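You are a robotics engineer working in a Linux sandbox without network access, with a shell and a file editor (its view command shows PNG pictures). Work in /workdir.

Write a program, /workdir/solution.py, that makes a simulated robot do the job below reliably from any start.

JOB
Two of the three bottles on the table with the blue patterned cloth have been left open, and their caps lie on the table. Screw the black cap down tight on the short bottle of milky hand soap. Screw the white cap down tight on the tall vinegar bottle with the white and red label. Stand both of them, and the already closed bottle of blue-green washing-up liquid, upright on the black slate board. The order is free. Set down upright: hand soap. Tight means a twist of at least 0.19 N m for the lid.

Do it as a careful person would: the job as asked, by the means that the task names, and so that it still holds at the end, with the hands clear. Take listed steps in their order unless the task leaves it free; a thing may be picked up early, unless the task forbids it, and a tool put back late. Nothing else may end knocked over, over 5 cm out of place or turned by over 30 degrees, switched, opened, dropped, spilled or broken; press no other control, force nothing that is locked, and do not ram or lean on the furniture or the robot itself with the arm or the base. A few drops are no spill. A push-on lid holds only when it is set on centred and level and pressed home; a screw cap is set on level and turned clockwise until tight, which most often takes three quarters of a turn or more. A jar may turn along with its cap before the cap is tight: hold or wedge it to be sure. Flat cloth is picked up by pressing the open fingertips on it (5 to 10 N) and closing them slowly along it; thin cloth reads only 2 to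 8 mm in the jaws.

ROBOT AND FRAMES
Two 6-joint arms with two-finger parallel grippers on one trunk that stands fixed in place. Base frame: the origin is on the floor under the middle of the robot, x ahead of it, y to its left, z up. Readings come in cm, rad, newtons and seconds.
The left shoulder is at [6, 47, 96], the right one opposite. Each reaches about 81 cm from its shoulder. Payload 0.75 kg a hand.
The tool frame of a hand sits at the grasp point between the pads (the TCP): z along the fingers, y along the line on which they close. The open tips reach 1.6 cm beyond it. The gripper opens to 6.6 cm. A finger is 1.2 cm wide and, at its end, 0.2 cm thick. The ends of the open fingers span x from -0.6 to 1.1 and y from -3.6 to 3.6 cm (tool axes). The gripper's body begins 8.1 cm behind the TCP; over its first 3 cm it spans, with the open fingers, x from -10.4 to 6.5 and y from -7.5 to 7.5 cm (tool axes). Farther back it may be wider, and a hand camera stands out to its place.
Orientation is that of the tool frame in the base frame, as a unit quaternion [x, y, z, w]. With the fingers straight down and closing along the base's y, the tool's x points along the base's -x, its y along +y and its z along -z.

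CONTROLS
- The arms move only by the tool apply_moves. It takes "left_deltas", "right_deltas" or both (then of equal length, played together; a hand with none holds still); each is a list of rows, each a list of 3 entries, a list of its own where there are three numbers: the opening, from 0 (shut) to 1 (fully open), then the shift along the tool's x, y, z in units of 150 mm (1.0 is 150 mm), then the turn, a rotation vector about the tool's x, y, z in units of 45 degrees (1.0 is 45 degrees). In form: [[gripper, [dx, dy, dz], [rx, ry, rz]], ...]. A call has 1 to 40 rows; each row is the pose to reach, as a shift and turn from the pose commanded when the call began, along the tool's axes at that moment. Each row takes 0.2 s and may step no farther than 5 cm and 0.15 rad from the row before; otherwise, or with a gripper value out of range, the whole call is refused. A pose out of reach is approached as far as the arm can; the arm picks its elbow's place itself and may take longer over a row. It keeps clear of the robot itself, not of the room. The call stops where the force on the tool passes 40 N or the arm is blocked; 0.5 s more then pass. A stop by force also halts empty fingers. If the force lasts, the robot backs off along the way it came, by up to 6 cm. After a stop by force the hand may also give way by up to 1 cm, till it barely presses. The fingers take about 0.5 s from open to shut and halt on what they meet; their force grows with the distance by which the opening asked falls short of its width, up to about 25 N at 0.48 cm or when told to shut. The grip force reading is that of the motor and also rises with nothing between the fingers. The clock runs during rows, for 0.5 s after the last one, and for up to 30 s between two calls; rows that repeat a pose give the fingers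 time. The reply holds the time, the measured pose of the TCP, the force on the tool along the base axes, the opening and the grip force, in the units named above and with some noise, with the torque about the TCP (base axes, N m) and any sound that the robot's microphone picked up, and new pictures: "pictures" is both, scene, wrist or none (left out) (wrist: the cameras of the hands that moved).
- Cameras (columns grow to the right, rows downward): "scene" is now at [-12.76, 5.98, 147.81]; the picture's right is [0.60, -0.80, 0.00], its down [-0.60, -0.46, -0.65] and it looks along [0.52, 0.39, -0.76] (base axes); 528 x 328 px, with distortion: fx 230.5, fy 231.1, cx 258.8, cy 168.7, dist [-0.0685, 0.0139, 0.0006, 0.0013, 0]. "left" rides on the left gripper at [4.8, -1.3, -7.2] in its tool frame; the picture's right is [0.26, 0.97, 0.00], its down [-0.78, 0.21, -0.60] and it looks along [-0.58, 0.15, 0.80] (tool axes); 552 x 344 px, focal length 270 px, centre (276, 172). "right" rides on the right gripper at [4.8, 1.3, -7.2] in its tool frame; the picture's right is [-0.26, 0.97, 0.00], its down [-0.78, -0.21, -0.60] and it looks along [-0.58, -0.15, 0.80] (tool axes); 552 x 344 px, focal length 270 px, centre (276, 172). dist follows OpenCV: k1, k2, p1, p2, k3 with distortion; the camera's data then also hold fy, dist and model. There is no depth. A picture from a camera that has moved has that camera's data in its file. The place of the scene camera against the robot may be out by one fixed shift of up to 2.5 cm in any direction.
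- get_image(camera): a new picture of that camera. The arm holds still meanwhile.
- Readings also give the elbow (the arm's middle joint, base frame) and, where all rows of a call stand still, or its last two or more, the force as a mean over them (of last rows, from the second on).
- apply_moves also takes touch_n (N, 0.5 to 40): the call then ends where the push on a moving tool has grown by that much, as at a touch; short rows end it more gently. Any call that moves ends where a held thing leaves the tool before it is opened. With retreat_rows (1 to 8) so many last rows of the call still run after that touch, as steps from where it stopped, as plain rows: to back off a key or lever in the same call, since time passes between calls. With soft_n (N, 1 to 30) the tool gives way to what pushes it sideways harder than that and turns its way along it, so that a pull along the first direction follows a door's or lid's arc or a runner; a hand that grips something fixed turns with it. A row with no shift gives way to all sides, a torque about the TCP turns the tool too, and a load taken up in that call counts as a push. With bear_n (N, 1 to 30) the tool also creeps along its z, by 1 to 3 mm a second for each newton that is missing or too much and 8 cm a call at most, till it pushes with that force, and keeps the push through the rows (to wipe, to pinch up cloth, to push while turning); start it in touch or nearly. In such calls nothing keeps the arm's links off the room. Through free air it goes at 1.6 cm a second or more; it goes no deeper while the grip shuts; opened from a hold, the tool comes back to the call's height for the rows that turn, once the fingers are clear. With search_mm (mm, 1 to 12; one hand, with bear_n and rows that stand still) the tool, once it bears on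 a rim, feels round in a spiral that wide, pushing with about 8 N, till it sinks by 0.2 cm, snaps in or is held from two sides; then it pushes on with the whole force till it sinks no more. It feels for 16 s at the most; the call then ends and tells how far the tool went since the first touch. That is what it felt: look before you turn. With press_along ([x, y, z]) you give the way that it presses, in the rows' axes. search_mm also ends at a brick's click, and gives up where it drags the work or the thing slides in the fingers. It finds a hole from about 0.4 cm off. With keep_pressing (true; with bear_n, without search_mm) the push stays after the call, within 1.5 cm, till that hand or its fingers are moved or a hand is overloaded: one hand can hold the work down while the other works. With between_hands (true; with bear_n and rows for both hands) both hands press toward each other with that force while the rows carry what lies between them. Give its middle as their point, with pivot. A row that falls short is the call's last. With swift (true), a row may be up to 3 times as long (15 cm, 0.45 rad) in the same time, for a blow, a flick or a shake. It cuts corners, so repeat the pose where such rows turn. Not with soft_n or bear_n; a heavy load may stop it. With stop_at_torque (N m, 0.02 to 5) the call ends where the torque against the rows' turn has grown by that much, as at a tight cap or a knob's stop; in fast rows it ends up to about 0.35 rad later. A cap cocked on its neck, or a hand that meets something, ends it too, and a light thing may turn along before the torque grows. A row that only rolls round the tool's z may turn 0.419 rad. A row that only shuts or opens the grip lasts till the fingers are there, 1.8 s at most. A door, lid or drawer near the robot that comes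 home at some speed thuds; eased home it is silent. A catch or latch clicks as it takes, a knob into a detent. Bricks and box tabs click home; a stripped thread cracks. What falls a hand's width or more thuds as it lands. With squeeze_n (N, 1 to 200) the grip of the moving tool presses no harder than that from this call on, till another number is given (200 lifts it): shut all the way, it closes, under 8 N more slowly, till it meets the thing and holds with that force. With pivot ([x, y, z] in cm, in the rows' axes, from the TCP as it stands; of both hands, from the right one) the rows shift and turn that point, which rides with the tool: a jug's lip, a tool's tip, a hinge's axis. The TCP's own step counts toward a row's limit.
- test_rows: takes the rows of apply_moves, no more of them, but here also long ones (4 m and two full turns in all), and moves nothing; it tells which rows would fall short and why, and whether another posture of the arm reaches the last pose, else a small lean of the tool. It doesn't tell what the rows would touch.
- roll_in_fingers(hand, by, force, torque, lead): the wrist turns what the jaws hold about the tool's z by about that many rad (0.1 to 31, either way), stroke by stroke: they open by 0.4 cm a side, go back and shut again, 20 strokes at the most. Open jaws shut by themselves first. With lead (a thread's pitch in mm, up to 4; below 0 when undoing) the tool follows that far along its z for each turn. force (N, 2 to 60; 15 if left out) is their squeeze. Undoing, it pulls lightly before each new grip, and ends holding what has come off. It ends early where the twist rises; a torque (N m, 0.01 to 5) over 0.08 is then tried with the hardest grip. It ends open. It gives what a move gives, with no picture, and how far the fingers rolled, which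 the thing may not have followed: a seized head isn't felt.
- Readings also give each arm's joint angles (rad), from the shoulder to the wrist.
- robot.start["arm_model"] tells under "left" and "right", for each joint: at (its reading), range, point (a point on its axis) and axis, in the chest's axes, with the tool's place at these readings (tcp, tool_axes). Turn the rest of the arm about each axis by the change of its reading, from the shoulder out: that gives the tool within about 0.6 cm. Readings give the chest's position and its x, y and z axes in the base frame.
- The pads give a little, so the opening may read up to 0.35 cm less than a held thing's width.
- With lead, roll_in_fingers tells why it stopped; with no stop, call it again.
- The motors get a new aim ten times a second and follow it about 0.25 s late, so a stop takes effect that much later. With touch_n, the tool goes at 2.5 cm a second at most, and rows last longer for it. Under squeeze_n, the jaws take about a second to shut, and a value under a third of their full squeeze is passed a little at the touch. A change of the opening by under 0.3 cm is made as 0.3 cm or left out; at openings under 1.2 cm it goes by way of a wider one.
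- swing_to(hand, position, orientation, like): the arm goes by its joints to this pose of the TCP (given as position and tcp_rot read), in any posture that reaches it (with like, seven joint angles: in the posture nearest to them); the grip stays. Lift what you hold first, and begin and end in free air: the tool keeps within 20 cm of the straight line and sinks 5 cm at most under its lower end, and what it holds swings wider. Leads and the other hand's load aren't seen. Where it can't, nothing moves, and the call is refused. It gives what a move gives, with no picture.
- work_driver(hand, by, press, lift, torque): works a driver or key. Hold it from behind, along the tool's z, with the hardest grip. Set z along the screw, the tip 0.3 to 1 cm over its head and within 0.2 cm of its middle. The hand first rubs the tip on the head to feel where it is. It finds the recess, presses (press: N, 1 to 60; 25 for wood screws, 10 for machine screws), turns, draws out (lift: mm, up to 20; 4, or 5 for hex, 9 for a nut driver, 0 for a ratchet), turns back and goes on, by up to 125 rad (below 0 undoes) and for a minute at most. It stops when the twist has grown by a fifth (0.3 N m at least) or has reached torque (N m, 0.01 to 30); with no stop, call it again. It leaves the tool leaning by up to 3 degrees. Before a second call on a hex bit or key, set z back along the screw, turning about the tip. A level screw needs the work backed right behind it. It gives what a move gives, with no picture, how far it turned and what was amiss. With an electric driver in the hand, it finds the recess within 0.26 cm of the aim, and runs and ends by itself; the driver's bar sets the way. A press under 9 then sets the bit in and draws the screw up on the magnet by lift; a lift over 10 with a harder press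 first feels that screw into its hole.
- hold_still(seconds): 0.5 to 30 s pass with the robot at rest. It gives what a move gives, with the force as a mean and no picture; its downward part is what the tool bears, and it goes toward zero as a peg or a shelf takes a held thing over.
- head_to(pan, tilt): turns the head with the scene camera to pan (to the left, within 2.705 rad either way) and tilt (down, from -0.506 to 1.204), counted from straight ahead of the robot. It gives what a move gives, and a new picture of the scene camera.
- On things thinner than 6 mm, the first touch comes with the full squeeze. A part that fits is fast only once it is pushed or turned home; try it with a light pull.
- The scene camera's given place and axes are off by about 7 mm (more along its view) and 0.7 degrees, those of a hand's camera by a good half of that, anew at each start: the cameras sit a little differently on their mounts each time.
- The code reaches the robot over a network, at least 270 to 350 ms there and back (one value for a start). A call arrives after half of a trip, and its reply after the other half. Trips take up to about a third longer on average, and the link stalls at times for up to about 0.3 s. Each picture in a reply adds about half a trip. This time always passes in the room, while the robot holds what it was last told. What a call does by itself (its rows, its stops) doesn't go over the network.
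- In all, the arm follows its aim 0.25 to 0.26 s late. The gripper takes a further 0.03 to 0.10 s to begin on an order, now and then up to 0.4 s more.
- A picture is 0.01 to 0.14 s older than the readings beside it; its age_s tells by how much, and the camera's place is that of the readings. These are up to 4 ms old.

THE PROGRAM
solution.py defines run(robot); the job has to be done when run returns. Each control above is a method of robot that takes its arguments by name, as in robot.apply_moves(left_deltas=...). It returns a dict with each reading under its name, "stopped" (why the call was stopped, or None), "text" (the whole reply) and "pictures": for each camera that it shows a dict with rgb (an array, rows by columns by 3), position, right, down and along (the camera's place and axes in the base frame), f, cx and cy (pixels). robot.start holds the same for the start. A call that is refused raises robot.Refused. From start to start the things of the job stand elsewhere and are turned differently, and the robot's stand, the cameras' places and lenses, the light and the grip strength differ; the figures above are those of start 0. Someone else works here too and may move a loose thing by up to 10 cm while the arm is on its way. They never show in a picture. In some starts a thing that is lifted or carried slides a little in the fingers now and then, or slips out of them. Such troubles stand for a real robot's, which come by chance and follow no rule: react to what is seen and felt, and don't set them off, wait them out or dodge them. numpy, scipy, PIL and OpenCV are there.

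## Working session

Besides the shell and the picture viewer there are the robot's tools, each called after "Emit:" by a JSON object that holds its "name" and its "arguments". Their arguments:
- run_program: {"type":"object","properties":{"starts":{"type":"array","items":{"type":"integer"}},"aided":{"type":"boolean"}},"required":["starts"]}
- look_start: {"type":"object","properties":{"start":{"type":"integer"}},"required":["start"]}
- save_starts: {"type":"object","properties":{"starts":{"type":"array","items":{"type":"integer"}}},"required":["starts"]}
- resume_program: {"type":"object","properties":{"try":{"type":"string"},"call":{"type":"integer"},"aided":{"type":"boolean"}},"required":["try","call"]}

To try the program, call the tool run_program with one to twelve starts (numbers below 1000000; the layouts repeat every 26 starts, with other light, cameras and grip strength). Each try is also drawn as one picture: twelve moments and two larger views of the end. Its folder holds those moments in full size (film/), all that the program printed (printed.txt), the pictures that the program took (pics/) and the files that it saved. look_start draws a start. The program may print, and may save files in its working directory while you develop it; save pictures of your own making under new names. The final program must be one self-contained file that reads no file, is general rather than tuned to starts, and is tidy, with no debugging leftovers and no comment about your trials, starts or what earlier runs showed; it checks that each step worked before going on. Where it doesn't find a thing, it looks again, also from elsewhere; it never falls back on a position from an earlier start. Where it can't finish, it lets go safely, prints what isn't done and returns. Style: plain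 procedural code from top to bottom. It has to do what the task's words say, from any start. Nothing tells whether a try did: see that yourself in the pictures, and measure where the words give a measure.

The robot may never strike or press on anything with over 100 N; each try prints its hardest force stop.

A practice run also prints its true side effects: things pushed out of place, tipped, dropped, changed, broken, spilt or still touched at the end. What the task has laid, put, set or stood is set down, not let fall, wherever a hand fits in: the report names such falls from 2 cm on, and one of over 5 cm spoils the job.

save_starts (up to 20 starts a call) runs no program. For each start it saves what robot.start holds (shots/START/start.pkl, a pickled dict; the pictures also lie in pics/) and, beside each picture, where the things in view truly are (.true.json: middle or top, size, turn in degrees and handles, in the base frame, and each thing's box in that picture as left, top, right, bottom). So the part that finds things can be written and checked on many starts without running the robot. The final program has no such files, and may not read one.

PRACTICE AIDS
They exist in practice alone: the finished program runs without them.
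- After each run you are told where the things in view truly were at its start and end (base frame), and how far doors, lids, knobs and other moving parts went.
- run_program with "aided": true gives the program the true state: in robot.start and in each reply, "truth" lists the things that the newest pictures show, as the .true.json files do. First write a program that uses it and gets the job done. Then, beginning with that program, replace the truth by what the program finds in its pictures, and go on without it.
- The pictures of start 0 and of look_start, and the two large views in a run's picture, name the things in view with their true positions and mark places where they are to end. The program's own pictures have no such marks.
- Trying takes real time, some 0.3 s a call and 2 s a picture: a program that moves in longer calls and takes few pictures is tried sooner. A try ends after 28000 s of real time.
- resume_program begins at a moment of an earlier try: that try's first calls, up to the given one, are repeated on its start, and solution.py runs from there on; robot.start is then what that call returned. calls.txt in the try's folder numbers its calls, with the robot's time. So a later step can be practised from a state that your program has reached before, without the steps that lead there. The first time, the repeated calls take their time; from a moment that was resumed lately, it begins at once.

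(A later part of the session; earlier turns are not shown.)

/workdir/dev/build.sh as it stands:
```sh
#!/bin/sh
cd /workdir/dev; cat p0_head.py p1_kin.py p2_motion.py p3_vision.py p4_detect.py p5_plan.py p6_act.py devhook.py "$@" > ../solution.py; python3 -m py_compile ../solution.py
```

```bash
cd /workdir/dev; cat p3_vision.py p4_detect.py
```

```text
# ---------------------------------------------------------------- cameras and calibration

def new_view(reply, camera):
    """A picture with its camera's pose, and a mask that leaves out the fingers."""
    picture = reply["pictures"][camera]
    lens = np.array([[picture["f"], 0, picture["cx"] - 0.5],
                     [0, picture.get("fy", picture["f"]), picture["cy"] - 0.5], [0, 0, 1.0]])
    rgb = np.ascontiguousarray(picture["rgb"], np.uint8)
    mask = np.full(rgb.shape[:2], 255, np.uint8)
    if picture.get("dist") is not None:
        rgb, mask = (cv2.undistort(a, lens, np.array(picture["dist"])) for a in (rgb, mask))
    view = {"camera": camera, "rgb": rgb, "mask": mask, "lens": lens}
    if camera == "scene":
        view["t"], view["R"] = given_pose(picture)
        return view
    view["q"] = read_joints(camera)
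    view["t"], view["R"] = camera_pose(view, arms[camera]["calibration"])
    tcp, tool = tool_pose(camera)
    for side in (-1, 1):
        corners = (FINGER + [0, finger_gap(camera) / 2, 0]) * [1, side, 1]
        pixels = np.clip(project(view, tcp + corners @ tool.T), -3000, 3000)
        cv2.fillConvexPoly(mask, cv2.convexHull(pixels.astype(np.int32)), 0)
    if not arms[camera]["calibration"].any():
        view["mask"] = cv2.erode(mask, np.ones((21, 21)))
    return view


def camera_pose(view, calibration):
    """Where a hand's camera is by the arm's calibrated model."""
    hand, q = view["camera"], view["q"]
    tcp, tool = forward(hand, q + joint_error(hand, q, calibration))[:2]
    place, axes = arms[hand]["mount"]
    return tcp + tool @ (place + calibration[10:13]), tool @ rot_exp(calibration[13:]) @ axes


def project(view, points):
    c = (np.asarray(points, float) - view["t"]) @ view["R"] @ view["lens"].T
    return c[..., :2] / np.maximum(c[..., 2:], 1e-3)


def unproject(view, pixels, z):
    rays = np.c_[pixels, np.ones(len(pixels))] @ np.linalg.inv(view["lens"]).T @ view["R"].T
    return view["t"] + rays * ((z - view["t"][2]) / rays[:, 2:])


def nudged(view, step):
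    return {**view, "t": view["t"] + step[:3], "R": rot_exp(step[3:]) @ view["R"]}


def from_above(view, image, z, box, pitch):
    """The picture as it lies on the level plane at z: columns run along x, rows along y."""
    x0, x1, y0, y1 = box
    plane = np.c_[[pitch, 0, 0], [0, pitch, 0], [x0, y0, z] - view["t"]]
    size = int((x1 - x0) / pitch) + 1, int((y1 - y0) / pitch) + 1
    homography = view["lens"] @ view["R"].T @ plane
    flags = cv2.INTER_LINEAR | cv2.WARP_INVERSE_MAP
    seen = cv2.warpPerspective(view["mask"], homography, size, flags=flags) == 255
    x, y = np.meshgrid(x0 + pitch * np.arange(size[0]) - view["t"][0],
                       y0 + pitch * np.arange(size[1]) - view["t"][1], sparse=True)
    height = view["t"][2] - z
    seen &= x * view["R"][0, 2] + y * view["R"][1, 2] > height * view["R"][2, 2]
    seen &= np.hypot(x, y) < 2.4 * height
    return cv2.warpPerspective(image, homography, size, flags=flags), seen


def cloth_box():
    return 18.0, 90.0, state["middle"] - CLOTH_WIDTH / 2 - 2, state["middle"] + CLOTH_WIDTH / 2 + 2


def cloth_pattern(view, pitch):
    """The cloth's pattern from above, with light and shade evened out."""
    grey = cv2.cvtColor(view["rgb"], cv2.COLOR_RGB2GRAY).astype(np.float32)
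    blur = 0.3 * pitch * view["lens"][0, 0] / (view["t"][2] - state["table"])
    grey, seen = from_above(view, cv2.GaussianBlur(grey, (0, 0), blur), state["table"], cloth_box(), pitch)
    weight = seen.astype(np.float32)

    def smooth(image, sigma):
        return (cv2.GaussianBlur(image * weight, (0, 0), sigma)
                / (cv2.GaussianBlur(weight, (0, 0), sigma) + 1e-4))

    grey = np.log(grey + 10)
    detail = smooth(grey, 0.7) - smooth(grey, 0.9 / pitch)
    return detail / np.sqrt(smooth(detail ** 2, 1.2 / pitch) + 0.02 ** 2) * weight, seen


def cloth_marks(view):
    """Pixels and descriptors of the marks in the cloth's pattern."""
    pitch = 0.14
    pattern, seen = cloth_pattern(view, pitch)
    image = np.clip(128 + 45 * pattern, 0, 255).astype(np.uint8)
    sift = cv2.SIFT_create(1800)
    found = sift.detect(image, cv2.erode(seen.astype(np.uint8), np.ones((9, 9))))
    found = [cv2.KeyPoint(*k.pt, k.size, 0, k.response, k.octave)
             for k in {k.pt: k for k in found}.values()]
    if not found:
        return np.zeros((0, 2)), np.zeros((0, 128), np.float32)
    found, descriptors = sift.compute(image, found)
    places = (np.array([k.pt for k in found]) - 0.25) * pitch + cloth_box()[::2]
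    return project(view, np.c_[places, np.full(len(places), state["table"])]), descriptors


def match_marks(places_a, looks_a, places_b, looks_b, reach):
    """Index pairs of marks that look alike, lie within reach and agree on one plane."""
    none = np.zeros(0, int), np.zeros(0, int)
    if min(len(places_a), len(places_b)) < 15:
        return none
    unlike = (looks_a ** 2).sum(1)[:, None] + (looks_b ** 2).sum(1) - 2 * looks_a @ looks_b.T
    a, b = places_a[:, :2].astype(np.float32), places_b[:, :2].astype(np.float32)
    unlike[(a ** 2).sum(1)[:, None] + (b ** 2).sum(1) - 2 * a @ b.T > reach ** 2] = np.inf
    j = unlike.argmin(1)
    i = np.nonzero((unlike.argmin(0)[j] == np.arange(len(j))) & (unlike.min(1) < 260 ** 2))[0]
    if len(i) < 15:
        return none
    agree = cv2.findHomography(a[i], b[j[i]], cv2.RANSAC, 0.25, maxIters=3000)[1]
    i = i[agree[:, 0] > 0] if agree is not None else i[:0]
    return (i, j[i]) if len(i) >= 15 else none


def adjust(views, pairs):
    """Fit both arms' calibrations, the table's height and each view's small slack to the matches."""
    spread = np.r_[np.tile(CALIBRATION_SPREAD, 2), 1.0, np.tile(SLACK, len(views))]
    x = np.zeros(len(spread))

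    def posed(k, step=np.zeros(23)):
        view = views[k]
        own = x[columns[k]] + step
        t, axes = camera_pose(view, own[:16])
        return nudged({**view, "t": t - own[16] * UP, "R": axes}, own[17:])

    def transfer(a, b, pixels_a, pixels_b):
        return np.r_[project(b, unproject(a, pixels_a, TABLE)) - pixels_b,
                     project(a, unproject(b, pixels_b, TABLE)) - pixels_a].ravel()

    def offset(moved, view):
        return np.r_[moved["t"] - view["t"], rot_log(moved["R"] @ view["R"].T)]

    columns = [np.r_[16 * HANDS.index(v["camera"]) + np.arange(16), 32, 33 + 6 * k + np.arange(6)]
               for k, v in enumerate(views)]
    for width in (50, 10, 3, 1.5, 1, 1, 1):
        now = [posed(k) for k in range(len(views))]
        chain = np.zeros((len(views), 6, len(x)))
        for k, view in enumerate(now):
            chain[k][:, columns[k]] = slopes(lambda s: offset(posed(k, s), view), 23)[1]
        normal, pull = np.diag(spread ** -2.0), -x / spread ** 2
        for (i, j), pixels in pairs.items():
            error, slope = slopes(
                lambda s: transfer(nudged(now[i], s[:6]), nudged(now[j], s[6:]), *pixels), 12)
            weighted = slope.T / (1 + (error / width) ** 2) / width ** 2
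            link = np.vstack(chain[[i, j]])
            normal += link.T @ (weighted @ slope) @ link
            pull -= link.T @ (weighted @ error)
        x += np.linalg.solve(normal, pull)
    state["table"] = TABLE + x[32]
    for k, view in enumerate(views):
        fitted = posed(k)
        view.update(t=fitted["t"] + x[32] * UP, R=fitted["R"])
    for k, hand in enumerate(HANDS):
        arms[hand]["calibration"] = x[16 * k:16 * k + 16]
    state['dbg']=(x,np.sqrt(np.diag(np.linalg.inv(normal))))


def calibrate(views):
    """Calibrate from overlapping views and keep the cloth's marks as a map. True if it held."""
    for reach in (12.0, 1.5):
        marks = [cloth_marks(view) for view in views]
        places = [unproject(v, m[0], state["table"]) for v, m in zip(views, marks)]
        pairs, shared = {}, [np.zeros(len(p), bool) for p in places]
        for a in range(len(views)):
            for b in range(a):
                i, j = match_marks(places[a], marks[a][1], places[b], marks[b][1], reach)
                if len(i):
                    pairs[a, b] = marks[a][0][i], marks[b][0][j]
                    shared[a][i] = shared[b][j] = True
        adjust(views, pairs)
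    state['dbg2']=[int(s.sum()) for s in shared]
    return all(sum(s.sum() > 40 for v, s in zip(views, shared) if v["camera"] == hand) >= 4
               for hand in HANDS)


def find_cloth(view):
    """The y of the blue cloth's middle in the scene camera's picture, or None."""
    rgb, seen = from_above(view, view["rgb"], TABLE, (25, 80, -90, 90), 1.0)
    rgb = cv2.blur(rgb, (3, 3)).astype(float) + 5
    blue = (seen & (rgb[..., 0] < 0.7 * rgb[..., 1:].mean(-1))).mean(1)
    shares = ndimage.uniform_filter1d(blue, CLOTH_WIDTH, mode="constant")
    return shares.argmax() - 90.0 if shares.max() > 0.35 else None


# ---------------------------------------------------------------- finding things

# Colours as ranges of log brightness and of log red over green.
DARK = (2.0, 4.4, -0.2, 0.4)
WHITE = (4.5, 6.0, -0.2, 0.2)
CREAM = (4.0, 6.0, -0.15, 0.28)
PALE = (4.3, 6.0, -0.38, -0.02)
RED_OR_LABEL = (2.5, 6.0, -0.15, 2.0)
# What shows of each thing: upright cylinders as radius, bottom, top, colour and kind.
LOOKS = {
    "washing-up liquid": [(1.5, 18.5, 20.1, PALE, "solid"), (2.0, 0.5, 9.5, PALE, "filled")],
    "hand soap": [(3.1, 0.2, 6.2, CREAM, "solid")],
    "vinegar": [(2.45, 0.2, 9.2, RED_OR_LABEL, "solid"), (1.5, 24.8, 25.2, CREAM, "ring")],
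    "black cap": [(1.5, 0, 1.6, DARK, "solid")],
    "white cap": [(1.5, 0, 1.6, WHITE, "solid")],
}
ROUND = np.linspace(-np.pi, np.pi, 24, endpoint=False) + np.pi / 24


def colours_at(view, points):
    """Log colours where the points fall in the picture; NaN where they are hidden."""
    if "log" not in view:
        view["log"] = np.log(cv2.GaussianBlur(view["rgb"].astype(np.float32), (0, 0), 0.6) + 6)
        view["log"][view["mask"] < 255] = np.nan
    pixels = project(view, points).astype(np.float32)
    return cv2.remap(view["log"], pixels, None, cv2.INTER_LINEAR, borderValue=(np.nan,) * 3)


def likeness(colours, colour):
    brightness, redness = colours[..., 1], colours[..., 0] - colours[..., 1]
    margins = [(brightness - colour[0]) / 0.4, (colour[1] - brightness) / 0.4,
               (redness - colour[2]) / 0.1, (colour[3] - redness) / 0.1]
    return np.clip(np.min(margins, axis=0) + 0.7, 0, 1)


def contrast(a, b):
    d = a - b
    return np.tanh((d[..., 1] / 0.4) ** 2 + ((d[..., 0] - d[..., 1:].mean(-1)) / 0.25) ** 2)


def outline(view, feet, radius, bottom, top):
    """Points and outward normals along the outline of an upright cylinder on each foot."""
    toward = view["t"][:2] - feet[:, :2]
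    flank = np.arccos(np.minimum(radius / np.linalg.norm(toward, axis=1, keepdims=True), 1))
    angles, heights = ROUND + 0 * flank, np.where(np.abs(ROUND) < flank, bottom, top)
    if top - bottom > 2:
        rungs = np.where(flank > 0.8, np.linspace(bottom, top, 6)[1:-1], top)
        angles = np.c_[angles, flank + 0 * rungs, -flank + 0 * rungs]
        heights = np.c_[heights, rungs, rungs]
    angles = angles + np.arctan2(toward[:, 1:], toward[:, :1])
    normals = np.stack([np.cos(angles), np.sin(angles), 0 * angles], -1)
    return feet[:, None] + radius * normals + heights[..., None] * UP, normals


def support(view, feet, part, reach):
    """For each foot: the share of a part's outline that the picture bears out, and that it shows."""
    radius, bottom, top, colour, kind = part
    points, normals = outline(view, feet, radius, bottom, top)
    pixel = np.linalg.norm(points - view["t"], axis=-1, keepdims=True) / view["lens"][0, 0]
    step = normals * np.maximum(reach, 1.3 * pixel)
    outside = colours_at(view, points + step)
    if top - bottom < 2:
        points = outline(view, feet, radius, top, top)[0]
    core = colours_at(view, points - 0.7 * radius * normals)
    if kind == "ring":
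        inside = colours_at(view, points - 0.15 * normals)
        fit = likeness(inside, colour) * contrast(inside, core)
    else:
        inside = colours_at(view, points - step)
        fit = likeness(inside, colour) * likeness(core, colour)
    if kind != "filled":
        fit *= contrast(inside, outside)
    seen = np.isfinite(fit).mean(1)
    return np.nan_to_num(fit).mean(1) ** 2 / (seen + 1e-6), seen


def scores(views, feet, parts, reach):
    total = 1.0
    for part in parts:
        shown, seen = np.sum([support(view, feet, part, reach) for view in views], axis=0)
        total = total * shown / np.maximum(seen + 0.12 * (len(views) - 1), 0.6)
    return total ** (1 / len(parts))


def grid(centre, half, step):
    x, y = np.meshgrid(*(c + np.arange(-h, h + 1e-6, step) for c, h in zip(centre, half)))
    return np.c_[x.ravel(), y.ravel(), np.zeros(x.size)]


def looks_of(name):
    if name in state["capped"] and name in CAP_OF:
        return [LOOKS[name][0], (1.5, MOUTH[name] - 1.2, MOUTH[name] + 0.4, *LOOKS[CAP_OF[name]][0][3:])]
    return LOOKS[name]


def best_foot(name, views, feet):
    """The likeliest of the feet for a thing, refined, and its score."""
    feet = feet + floor_at(feet)[:, None] * UP
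    parts = looks_of(name)
    if len(feet) > 2000:
        tops = np.array([likeness(colours_at(view, feet[None] + parts[0][2] * UP), parts[0][3])[0]
                         for view in views])
        feet = feet[np.argsort(-np.nansum(tops, 0) / (np.isfinite(tops).sum(0) + 1))[:4000]]
    rough = scores(views, feet, parts, 0.3)
    feet = feet[rough.argmax()] + grid((0, 0), (0.4, 0.4), 0.05)
    fine = scores(views, feet, parts, 0.12)
    return feet[fine >= 0.95 * fine.max()].mean(0), rough.max()


def find_anywhere(name, views):
    return best_foot(name, views, grid((51, state["middle"]), (33, 40), 0.42))


def find_slate(views):
    """The pose of the slate that best covers the dark part of the cloth, and its score."""
    pitch, box = 0.5, cloth_box()
    dark, count = 0.0, 0.3
    for view in views:
        rgb, seen = from_above(view, view["rgb"], state["table"] + SLATE[2], box, pitch)
        dark = dark + seen * (2 * likeness(np.log(cv2.blur(rgb, (2, 2), anchor=(0, 0)) + 6.0), DARK) - 1)
        count = count + seen
    spots = grid((0, 0), (20, 20), pitch)[:, :2]
    best = (-1.0, None)
    for yaw in np.radians(np.arange(-89, 91, 1.5)):
        gap = (np.abs(spots @ turn(2, yaw)[:2, :2]) - SLATE[:2] / 2).max(1).reshape(81, 81)
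        template = np.clip(-gap / 0.3, -1, 1) * (gap < 2.5)
        match = cv2.filter2D(dark / count, -1, template / np.abs(template).sum(), borderType=cv2.BORDER_CONSTANT)
        score, spot = cv2.minMaxLoc(match)[1::2]
        if score > best[0]:
            best = score, (np.array(spot) * pitch + box[::2], yaw)
    return best[::-1]


# Edges as arcs round an upright axis: radius, height, and the span of angles from the near side.
CAP_EDGES = [(1.45, 0.0, 0, 70), (1.40, 1.6, 0, 70), (1.44, 1.55, 110, 180)]
RING_EDGES = [(1.47, -0.2, 0, 80), (1.47, 0.2, 100, 180), (1.27, 0.2, 0, 80), (1.27, -0.2, 100, 180)]


def edge_strength(view, centres, axes, edges, width):
    """How much the colour changes across the edges, for each centre and direction of the axis."""
    radius, height, angle = np.array([(r, h, sign * a) for r, h, first, last in edges for sign in (-1, 1)
                                      for a in np.radians(np.arange(first + 4, last, 8))]).T[..., None]
    across = np.cross(axes, view["t"] - centres)
    across /= np.linalg.norm(across, axis=1, keepdims=True)
    normals = np.cos(angle) * np.cross(across, axes)[:, None] + np.sin(angle) * across[:, None]
    points = centres[:, None] + height * axes[:, None] + radius * normals
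    step = normals * width * np.linalg.norm(view["t"] - centres[0]) / view["lens"][0, 0]
    change = colours_at(view, points + step) - colours_at(view, points - step)
    strength = np.tanh(np.linalg.norm(change, axis=-1) / 0.6)
    return np.nansum(strength, 1) / (np.isfinite(strength).sum(1) + 10)


def fit_edges(view, centre, frame, edges, spread):
    """Fit a shift along the frame's axes and a lean about its y; returns them and the edges' strength."""
    best, spread = np.zeros(4), np.array(spread)
    for scale, width in ((1.0, 2.5), (0.3, 1.5), (0.15, 1.0), (0.08, 1.0)):
        trials = best + scale * spread * state["random"].uniform(-1, 1, (3000, 4))
        axes = turn(1, trials[:, 3])[..., 2] @ frame.T
        strength = edge_strength(view, centre + trials[:, :3] @ frame.T, axes, edges, width)
        best = trials[(strength - 0.03 * ((trials / spread) ** 2).sum(1)).argmax()]
    return best, strength.max()


def find_held_cap(view, hand):
    """The middle of the held cap's lower rim in the tool's axes, and its lean; masks the cap out."""
    tcp, axes = tool_pose(hand)
    frame = axes @ turn(0, np.pi)
    fit, strength = fit_edges(view, tcp + CAP_GRIP * axes[:, 2], frame, CAP_EDGES, [0.6, 0.3, 0.5, 0.25])
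    note('held cap', fit, strength)
    rim = tcp + CAP_GRIP * axes[:, 2] + frame @ fit[:3]
    corners = [[1.6 * np.cos(a), 1.6 * np.sin(a), z] for a in ROUND for z in (0, 1.6)]
    pixels = project(view, rim + corners @ (frame @ turn(1, fit[3])).T)
    cv2.fillConvexPoly(view["mask"], cv2.convexHull(pixels.astype(np.int32)), 0)
    del view["log"]
    return (rim - tcp) @ axes, fit[3]


def find_neck(view, name):
    """Where the bottle's foot is by the ring on its neck, or None."""
    ring = things[name] + (MOUTH[name] - 1.75) * UP
    fit, strength = fit_edges(view, ring, np.eye(3), RING_EDGES, [1.0, 1.0, 0.4, 0.001])
    note('ring', name, fit, strength)
    return things[name] + fit[:3] * [1, 1, 0] if strength > 0.3 else None
```

```bash
cd /workdir/dev; cat p5_plan.py
```

```text
# ---------------------------------------------------------------- planning

# Each thing as stacked cylinders (radius, top) and, for bottles, the heights that matter.
SHAPES = {
    "washing-up liquid": [(3.8, 13.0), (2.7, 15.0), (1.5, 20.1)],
    "hand soap": [(3.2, 10.5), (2.4, 12.2), (1.5, 16.2)],
    "vinegar": [(2.5, 18.5), (1.5, 27.2)],
    "black cap": [(1.5, 1.6)],
    "white cap": [(1.5, 1.6)],
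}
NECK_GRIP = {"washing-up liquid": 17.1, "hand soap": 14.3, "vinegar": 22.8}
BODY_GRIP = {"hand soap": 7.5, "vinegar": 14.0}
MOUTH = {"hand soap": 15.8, "vinegar": 26.8}
CAP_OF = {"hand soap": "black cap", "vinegar": "white cap"}
CAP_GRIP = 1.85
HOLD_PITCH = 0.42
STROKE = 2.8
# The task's 0.19 N m, and what the wrist's friction adds to its reading.
TIGHT = 0.19 + 0.08
SURVEY_TARGETS = [(34, 0), (60, 0), (34, -15), (34, 15), (42, -8), (58, 8), (42, 8)]
SLATE = np.array([33.0, 13.0, 1.8])
TRUNK_FRONT, TRUNK_TOP = 17.5, 84.0
# The gripper as balls (x, y, z, radius) in the tool's axes; a finger's y counts from its inner face.
FINGER_BALLS = np.array([[0.2, 0.1, 1.0, 0.8], [0.2, 0.4, -0.5, 1.3], [0.1, 0.9, -2.2, 1.8],
                         [1.2, 1.2, -4.0, 1.8], [-1.2, 1.2, -4.0, 1.8], [0, 1.4, -6.2, 2.2]])
HAND_BALLS = np.array([[0, y, -8.7, 2.9] for y in (-5.6, -2.8, 0, 2.8, 5.6)]
                      + [[5.2, -1.4, -7.7, 1.4], [-1, 0, -11.6, 3.2], [-5, 0, -12, 2.2],
                         [-8.7, 0, -11.6, 3.2], [0, 0, -15.5, 3.8], [0, 0, -20, 3.8]])
TRAVEL = np.array([50, 50, 35, 15, 15, 8])
SAFE = 3.0
YAWS = np.radians(np.arange(-150, 151, 10))


def grip_height(name):
    """Where a bottle is carried: by its neck, or by its cap where that covers the neck."""
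    return MOUTH[name] - 0.4 if name == "hand soap" and name in state["capped"] else NECK_GRIP[name]


def balls(hand, q, gap):
    """Centres and radii of the balls that stand for the arm at each row of joint angles."""
    tcp, axes, elbow, wrist = forward(hand, q)
    finger = FINGER_BALLS + [0, gap / 2, 0, 0]
    tool = np.vstack([finger, finger * [1, -1, 1, 1], HAND_BALLS * [1, SIDE[hand], 1, 1]])
    centres = [tcp[:, None] + tool[:, :3] @ np.swapaxes(axes, 1, 2),
               np.linspace(elbow, wrist, 7, endpoint=False, axis=1),
               np.linspace(elbow, arms[hand]["shoulder"], 4, axis=1)[:, 1:-1]]
    return np.concatenate(centres, 1), np.r_[tool[:, 3], [4.5], [3.2] * 6, [4.5] * 2]


def beyond(*gaps):
    return np.sqrt(sum(np.maximum(gap, 0) ** 2 for gap in gaps))


def on_slate(points):
    """Coordinates along the slate from its near end, and across it from its middle line."""
    centre, yaw = state["slate"]
    return (points[..., :2] - centre) @ turn(2, yaw)[:2, :2] + [SLATE[0] / 2, 0]


def slate_gaps(points):
    return np.moveaxis(np.abs(on_slate(points) - [SLATE[0] / 2, 0]) - SLATE[:2] / 2, -1, 0)


def free_distance(points, ignore=()):
    """How far points are from the table, the trunk, the chairs and the things."""
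    x, y, z = np.moveaxis(points, -1, 0)
    height = z - state["table"]
    distances = [beyond(x - TRUNK_FRONT, z - TRUNK_TOP),
                 beyond(CLOTH_WIDTH / 2 + 5 - np.abs(y - state["middle"]), height - 12)]
    if "table" not in ignore:
        distances.append(height)
    if state["unsure"]:
        distances.append(beyond(23 - x, height - 27.5))
    if state["slate"]:
        distances.append(beyond(*slate_gaps(points), height - SLATE[2]))
    for name, foot in things.items():
        if name not in ignore:
            aside = np.hypot(x - foot[0], y - foot[1])
            distances += [beyond(aside - radius, z - foot[2] - top) for radius, top in SHAPES[name]]
    return np.min(distances, axis=0)


def within_reach(hand, q):
    """Well inside the joints' ranges, neither stretched out nor with the wrist straight or folded."""
    arm = arms[hand]
    return (np.all((q > arm["low"] + 0.14) & (q < arm["high"] - 0.14), -1)
            & (q[..., 2] - arm["crank"] > 0.75) & (q[..., 4] > 0.33) & (q[..., 4] < 1.76))


def strain(hand, q):
    return 40 * np.maximum(1.05 - (q[..., 2] - arms[hand]["crank"]), 0) + 20 * np.maximum(0.55 - q[..., 4], 0)


def clearance(hand, q, ignore=(), gap=OPEN):
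    """The arm's least distance from everything else, the other arm included."""
    centres, radii = balls(hand, q, gap)
    distances = free_distance(centres, ignore)
    if "other arm" not in ignore:
        other = OTHER[hand]
        others, sizes = balls(other, joints(other)[None], finger_gap(other))
        for centre, size in zip(others[0], sizes):
            distances = np.minimum(distances, np.linalg.norm(centres - centre, axis=-1) - size)
    return (distances - radii).min(1)


def room(hand, q, ignore=(), gap=OPEN):
    """The clearance for joint angles of any shape, and -9 where they are out of reach."""
    result = np.full(q.shape[:-1], -9.0)
    good = within_reach(hand, q)
    if good.any():
        result[good] = clearance(hand, q[good], ignore, gap)
    return result


def crowding(distance):
    """The cost of coming so near to something; infinite where it is too near."""
    return np.where(distance > 0.7, 3 * np.maximum(3.5 - distance, 0) ** 2, np.inf)


def rest_pose(hand):
    return inverse(hand, [27, SIDE[hand] * 46, 113], tool_axes(0.0, 1.35))


def inward(hand, points):
    """The level direction from points toward the shoulder."""
    way = (arms[hand]["shoulder"] - points) * [1, 1, 0]
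    return way / np.linalg.norm(way, axis=-1, keepdims=True)


def route(hand, goal, margin, ignore=()):
    """A free path of joint angles from where the arm is to the goal, or None."""
    ends, gap = np.array([joints(hand), goal]), finger_gap(hand)
    tips, axes = forward(hand, ends)[:2]
    vias = np.vstack([inverse(hand, tips + up * UP + back * inward(hand, tips) - out * axes[..., 2], axes)
                      for up in (0, 5, 11, 18, 27) for back in (0, 8, 18) for out in (0, 6)])
    vias = np.vstack([vias, np.c_[vias[:, :3], vias.reshape(-1, 2, 6)[:, ::-1].reshape(-1, 6)[:, 3:]]])
    nodes = np.vstack([ends, rest_pose(hand), vias[room(hand, vias, ignore, gap) > margin]])
    lengths = np.linalg.norm((nodes[:, None] - nodes) * TRAVEL, axis=-1) + 6
    at_ends, passed = clearance(hand, ends, ignore, gap) - 0.3, set()
    for _ in range(600):
        before = csgraph.dijkstra(lengths, indices=0, return_predecessors=True)[1]
        if before[1] < 0:
            break
        chain = [1]
        while chain[0]:
            chain.insert(0, before[chain[0]])
        for a, b in set(zip(chain, chain[1:])) - passed:
            q = np.linspace(nodes[a], nodes[b], int(lengths[a, b] / 1.5))
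            away = np.linalg.norm(forward(hand, q)[0][:, None] - tips, axis=-1)
            if np.all(clearance(hand, q, ignore, gap) > np.minimum(margin, (at_ends + 0.15 * away).min(1))):
                passed.add((a, b))
            else:
                lengths[a, b] = 0
        if passed.issuperset(zip(chain, chain[1:])):
            return nodes[chain[1:]]
    return None


def viewpoints(hand, target, near, far, ignore=()):
    """Free postures in which the hand's camera has a clear sight of the target."""
    yaw, pitch, roll, distance = state["random"].uniform(
        [-np.pi, 0.95, -np.pi, near], [np.pi, DOWN, np.pi, far], (3000, 4)).T
    aim = tool_axes(yaw, pitch, roll)
    axes = aim @ turn(1, 0.25)
    q = inverse(hand, target - distance[:, None] * aim[..., 2] - axes @ arms[hand]["mount"][0], axes)
    q = q[within_reach(hand, q) & (strain(hand, q) < 5) & (np.abs(q[:, 3]) < 1.7)]
    q = q[room(hand, q) > SAFE + 1]
    tcp, axes = forward(hand, q)[:2]
    sight = np.linspace(tcp + axes @ arms[hand]["mount"][0], target, 25, axis=1)[:, :-3]
    return q if state["unsure"] else q[free_distance(sight, ("table", *ignore)).min(1) > 1.5]


def side_joints(hand, points, yaws, pitch, back=0.0):
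    """Joint angles that reach for points from the side, with the hand's camera on top."""
    axes = tool_axes(yaws, pitch, np.pi)
    return inverse(hand, points - back * axes[..., 2], axes)


def entry_cost(hand, points, yaws, pitch, ignore):
    """The cost of reaching in from the side, or of drawing back from there."""
    q = np.array([side_joints(hand, points, yaws, pitch, back) for back in (0, 3, 6, 8.5)])
    cost = crowding(room(hand, q, ("table", *ignore)).min(0)) + strain(hand, q).max(0)
    return np.where(np.abs(np.diff(q, axis=0)).max((0, -1)) < 0.7, cost, np.inf)


def floor_at(points):
    return state["table"] + SLATE[2] * (beyond(*slate_gaps(points)) == 0)


def carry_height(points):
    """The foot's height on the way: just over the cloth, and just over the slate near that."""
    return state["table"] + 2.2 + SLATE[2] * np.clip((11 - beyond(*slate_gaps(points))) / 5, 0, 1)


def standing_room(name, feet, ignore=()):
    """The gap between a thing on each foot and the other things."""
    gaps = [feet[..., 0] - TRUNK_FRONT, CLOTH_WIDTH / 2 - 6 - np.abs(feet[..., 1] - state["middle"])]
    gaps += [np.linalg.norm((feet - foot)[..., :2], axis=-1) - SHAPES[other][0][0]
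             for other, foot in things.items() if other not in (name, *ignore)]
    return np.min(gaps, axis=0) - SHAPES[name][0][0]


def plan_carry(hand, name, pitch, feet, wish, held_yaw=None):
    """The cheapest low way for a bottle over a grid of feet, to an end whose cost is wish.

    Returns the cost and the way as rows of x, y and the hand's yaw."""
    lifted = np.dstack([feet[..., :2], carry_height(feet) + grip_height(name)])[:, :, None]
    q = side_joints(hand, lifted, YAWS, pitch)
    cost = (crowding(room(hand, q, ("table", name), 3.0)) + strain(hand, q)
            + crowding(standing_room(name, feet))[..., None])
    free = np.isfinite(cost)
    nodes, q, cost = np.argwhere(free), q[free], cost[free]
    places, yaws = feet[nodes[:, 0], nodes[:, 1]], YAWS[nodes[:, 2]]
    starts = np.nonzero(np.linalg.norm((places - things[name])[:, :2], axis=1) < 0.1)[0]
    if held_yaw is None:
        entry = entry_cost(hand, things[name] + grip_height(name) * UP, yaws[starts], pitch, [name])
    else:
        entry = np.where(np.abs(yaws[starts] - held_yaw) < 0.2, 0, np.inf)
    if not np.isfinite(entry).any():
        return np.inf, None
    a, b = spatial.cKDTree(nodes).query_pairs(1.8, output_type="ndarray").T
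    lengths = np.linalg.norm(nodes[a] - nodes[b], axis=1) * (0.4 + 0.08 * (cost[a] + cost[b]))
    lengths[np.abs(q[a] - q[b]).max(1) > 0.7] = np.inf
    count = len(nodes)
    graph = sparse.coo_matrix((np.r_[lengths, entry + 1], (np.r_[a, starts], np.r_[b, [count] * len(starts)])),
                              (count + 1, count + 1))
    total, before = csgraph.dijkstra(graph, False, count, True)
    total = total[:-1] + wish[nodes[:, 0], nodes[:, 1]]
    ends = np.isfinite(total)
    total[ends] += entry_cost(hand, places[ends] + grip_height(name) * UP, yaws[ends], pitch, [name])
    if not np.isfinite(total).any():
        return np.inf, None
    chain = [total.argmin()]
    while before[chain[0]] != count:
        chain.insert(0, before[chain[0]])
    return total.min(), np.c_[places[chain, :2], yaws[chain]]


def feet_around(name):
    """A grid of places to stand on that runs through the thing's own."""
    x, y = things[name][:2]
    x, y = np.meshgrid(np.arange(21 + (x - 21) % 1.5, 84, 1.5),
                       np.arange(-33 + (y - state["middle"] + 33) % 1.5, 33, 1.5) + state["middle"])
    return np.dstack([x, y, floor_at(np.dstack([x, y]))])


def plan_move(name, wish_for):
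    """The best hand, pitch and way to bring a bottle to a place of the wished kind, or None."""
    feet = feet_around(name)
    wish = wish_for(name, feet)
    plans = [(*plan_carry(hand, name, pitch, feet, wish), hand, pitch)
             for hand in HANDS for pitch in (0.3, 0.65)]
    cost, way, hand, pitch = min(plans, key=lambda plan: plan[0])
    return None if way is None else {"cost": cost, "way": way, "hand": hand, "pitch": pitch}


def slate_margin(name, feet):
    return -slate_gaps(feet).max(0) - SHAPES[name][0][0]


def slate_places(name, feet):
    """Inside the slate's edges, and far enough out to leave room for the bottles to come."""
    widths = [2 * SHAPES[other][0][0] for other in NECK_GRIP
              if other != name and slate_margin(other, things[other]) < 0]
    along, across = np.moveaxis(on_slate(feet), -1, 0)
    spare = (along - SHAPES[name][0][0] - sum(widths)) / (len(widths) + 1)
    cost = 14 * len(widths) * np.maximum(3.2 - spare, 0) ** 2 + 0.3 * across ** 2
    margin = slate_margin(name, feet)
    cost += crowding(margin + 0.7) + crowding(standing_room(name, feet))
    return np.where(margin > 0.6, cost, np.inf)


def cloth_places(name, feet):
    """Open places on the cloth."""
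    return (crowding(beyond(*slate_gaps(feet)) - SHAPES[name][0][0])
            + crowding(standing_room(name, feet) / 2.5) + 0.5 * np.abs(feet[..., 1]))


def top_joints(hand, point, roll):
    """Joint angles with the fingers straight down at a point and the wrist rolled so."""
    q = inverse(hand, point, tool_axes(0.0, DOWN) + np.zeros(np.shape(point)[:-1] + (3, 3)))
    q = np.array(np.broadcast_arrays(*np.moveaxis(q[..., :5], -1, 0), roll))
    return np.moveaxis(q, 0, -1)


def plan_pick(hand, cap):
    """The cost of taking a cap from above, and the best roll of the wrist for it."""
    rolls = np.linspace(-2.8, 2.8, 29)
    q = np.array([top_joints(hand, things[cap] + (CAP_GRIP + up) * UP, rolls) for up in (0, 4, 8)])
    cost = (crowding(room(hand, q, ("table", "other arm", cap), 5.0).min(0)) + strain(hand, q).max(0)
            + 0.3 * np.abs(rolls))
    cost = np.nan_to_num(cost, nan=np.inf, posinf=np.inf)
    return cost.min(), rolls[cost.argmin()]


def plan_hold(hand, name, feet):
    """For each foot: the cost of holding the bottle by its body, and the best yaw for it."""
    cost = entry_cost(hand, feet[..., None, :] + BODY_GRIP[name] * UP, YAWS, HOLD_PITCH,
                      [name, "other arm"])
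    return cost.min(-1), YAWS[cost.argmin(-1)]


def work_cost(hand, name, foot):
    """The cost of capping a bottle on this foot with this hand while the other holds it."""
    q = np.array([top_joints(hand, foot + (MOUTH[name] + up) * UP, np.linspace(-2.8, 2.8, 15))
                  for up in (0.5, 3.5)])
    cost = crowding(room(hand, q, (name, "other arm"), 4.5).min()) + strain(hand, q).max()
    if not np.isfinite(cost):
        return np.inf
    stood, things[name] = things[name], foot
    cost += plan_hold(OTHER[hand], name, foot)[0]
    if name not in state["capped"]:
        cost += plan_pick(hand, CAP_OF[name])[0]
    things[name] = stood
    return cost


def work_places(name, feet):
    """Places on the cloth where one hand can hold the bottle and the other can cap it."""
    cost = crowding(beyond(*slate_gaps(feet)) - SHAPES[name][0][0]) + crowding(standing_room(name, feet))
    reach = np.array([np.linalg.norm((feet - arms[hand]["shoulder"])[..., :2], axis=-1) for hand in HANDS])
    cost[(reach.min(0) > 54) | (reach.max(0) > 76)] = np.inf
    for i, j in np.argwhere(np.isfinite(cost)):
        cost[i, j] += work_cost(HANDS[reach[:, i, j].argmin()], name, feet[i, j])
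    return cost
```

```bash
cd /workdir/dev; ./build.sh
```

```text
(no output)
```

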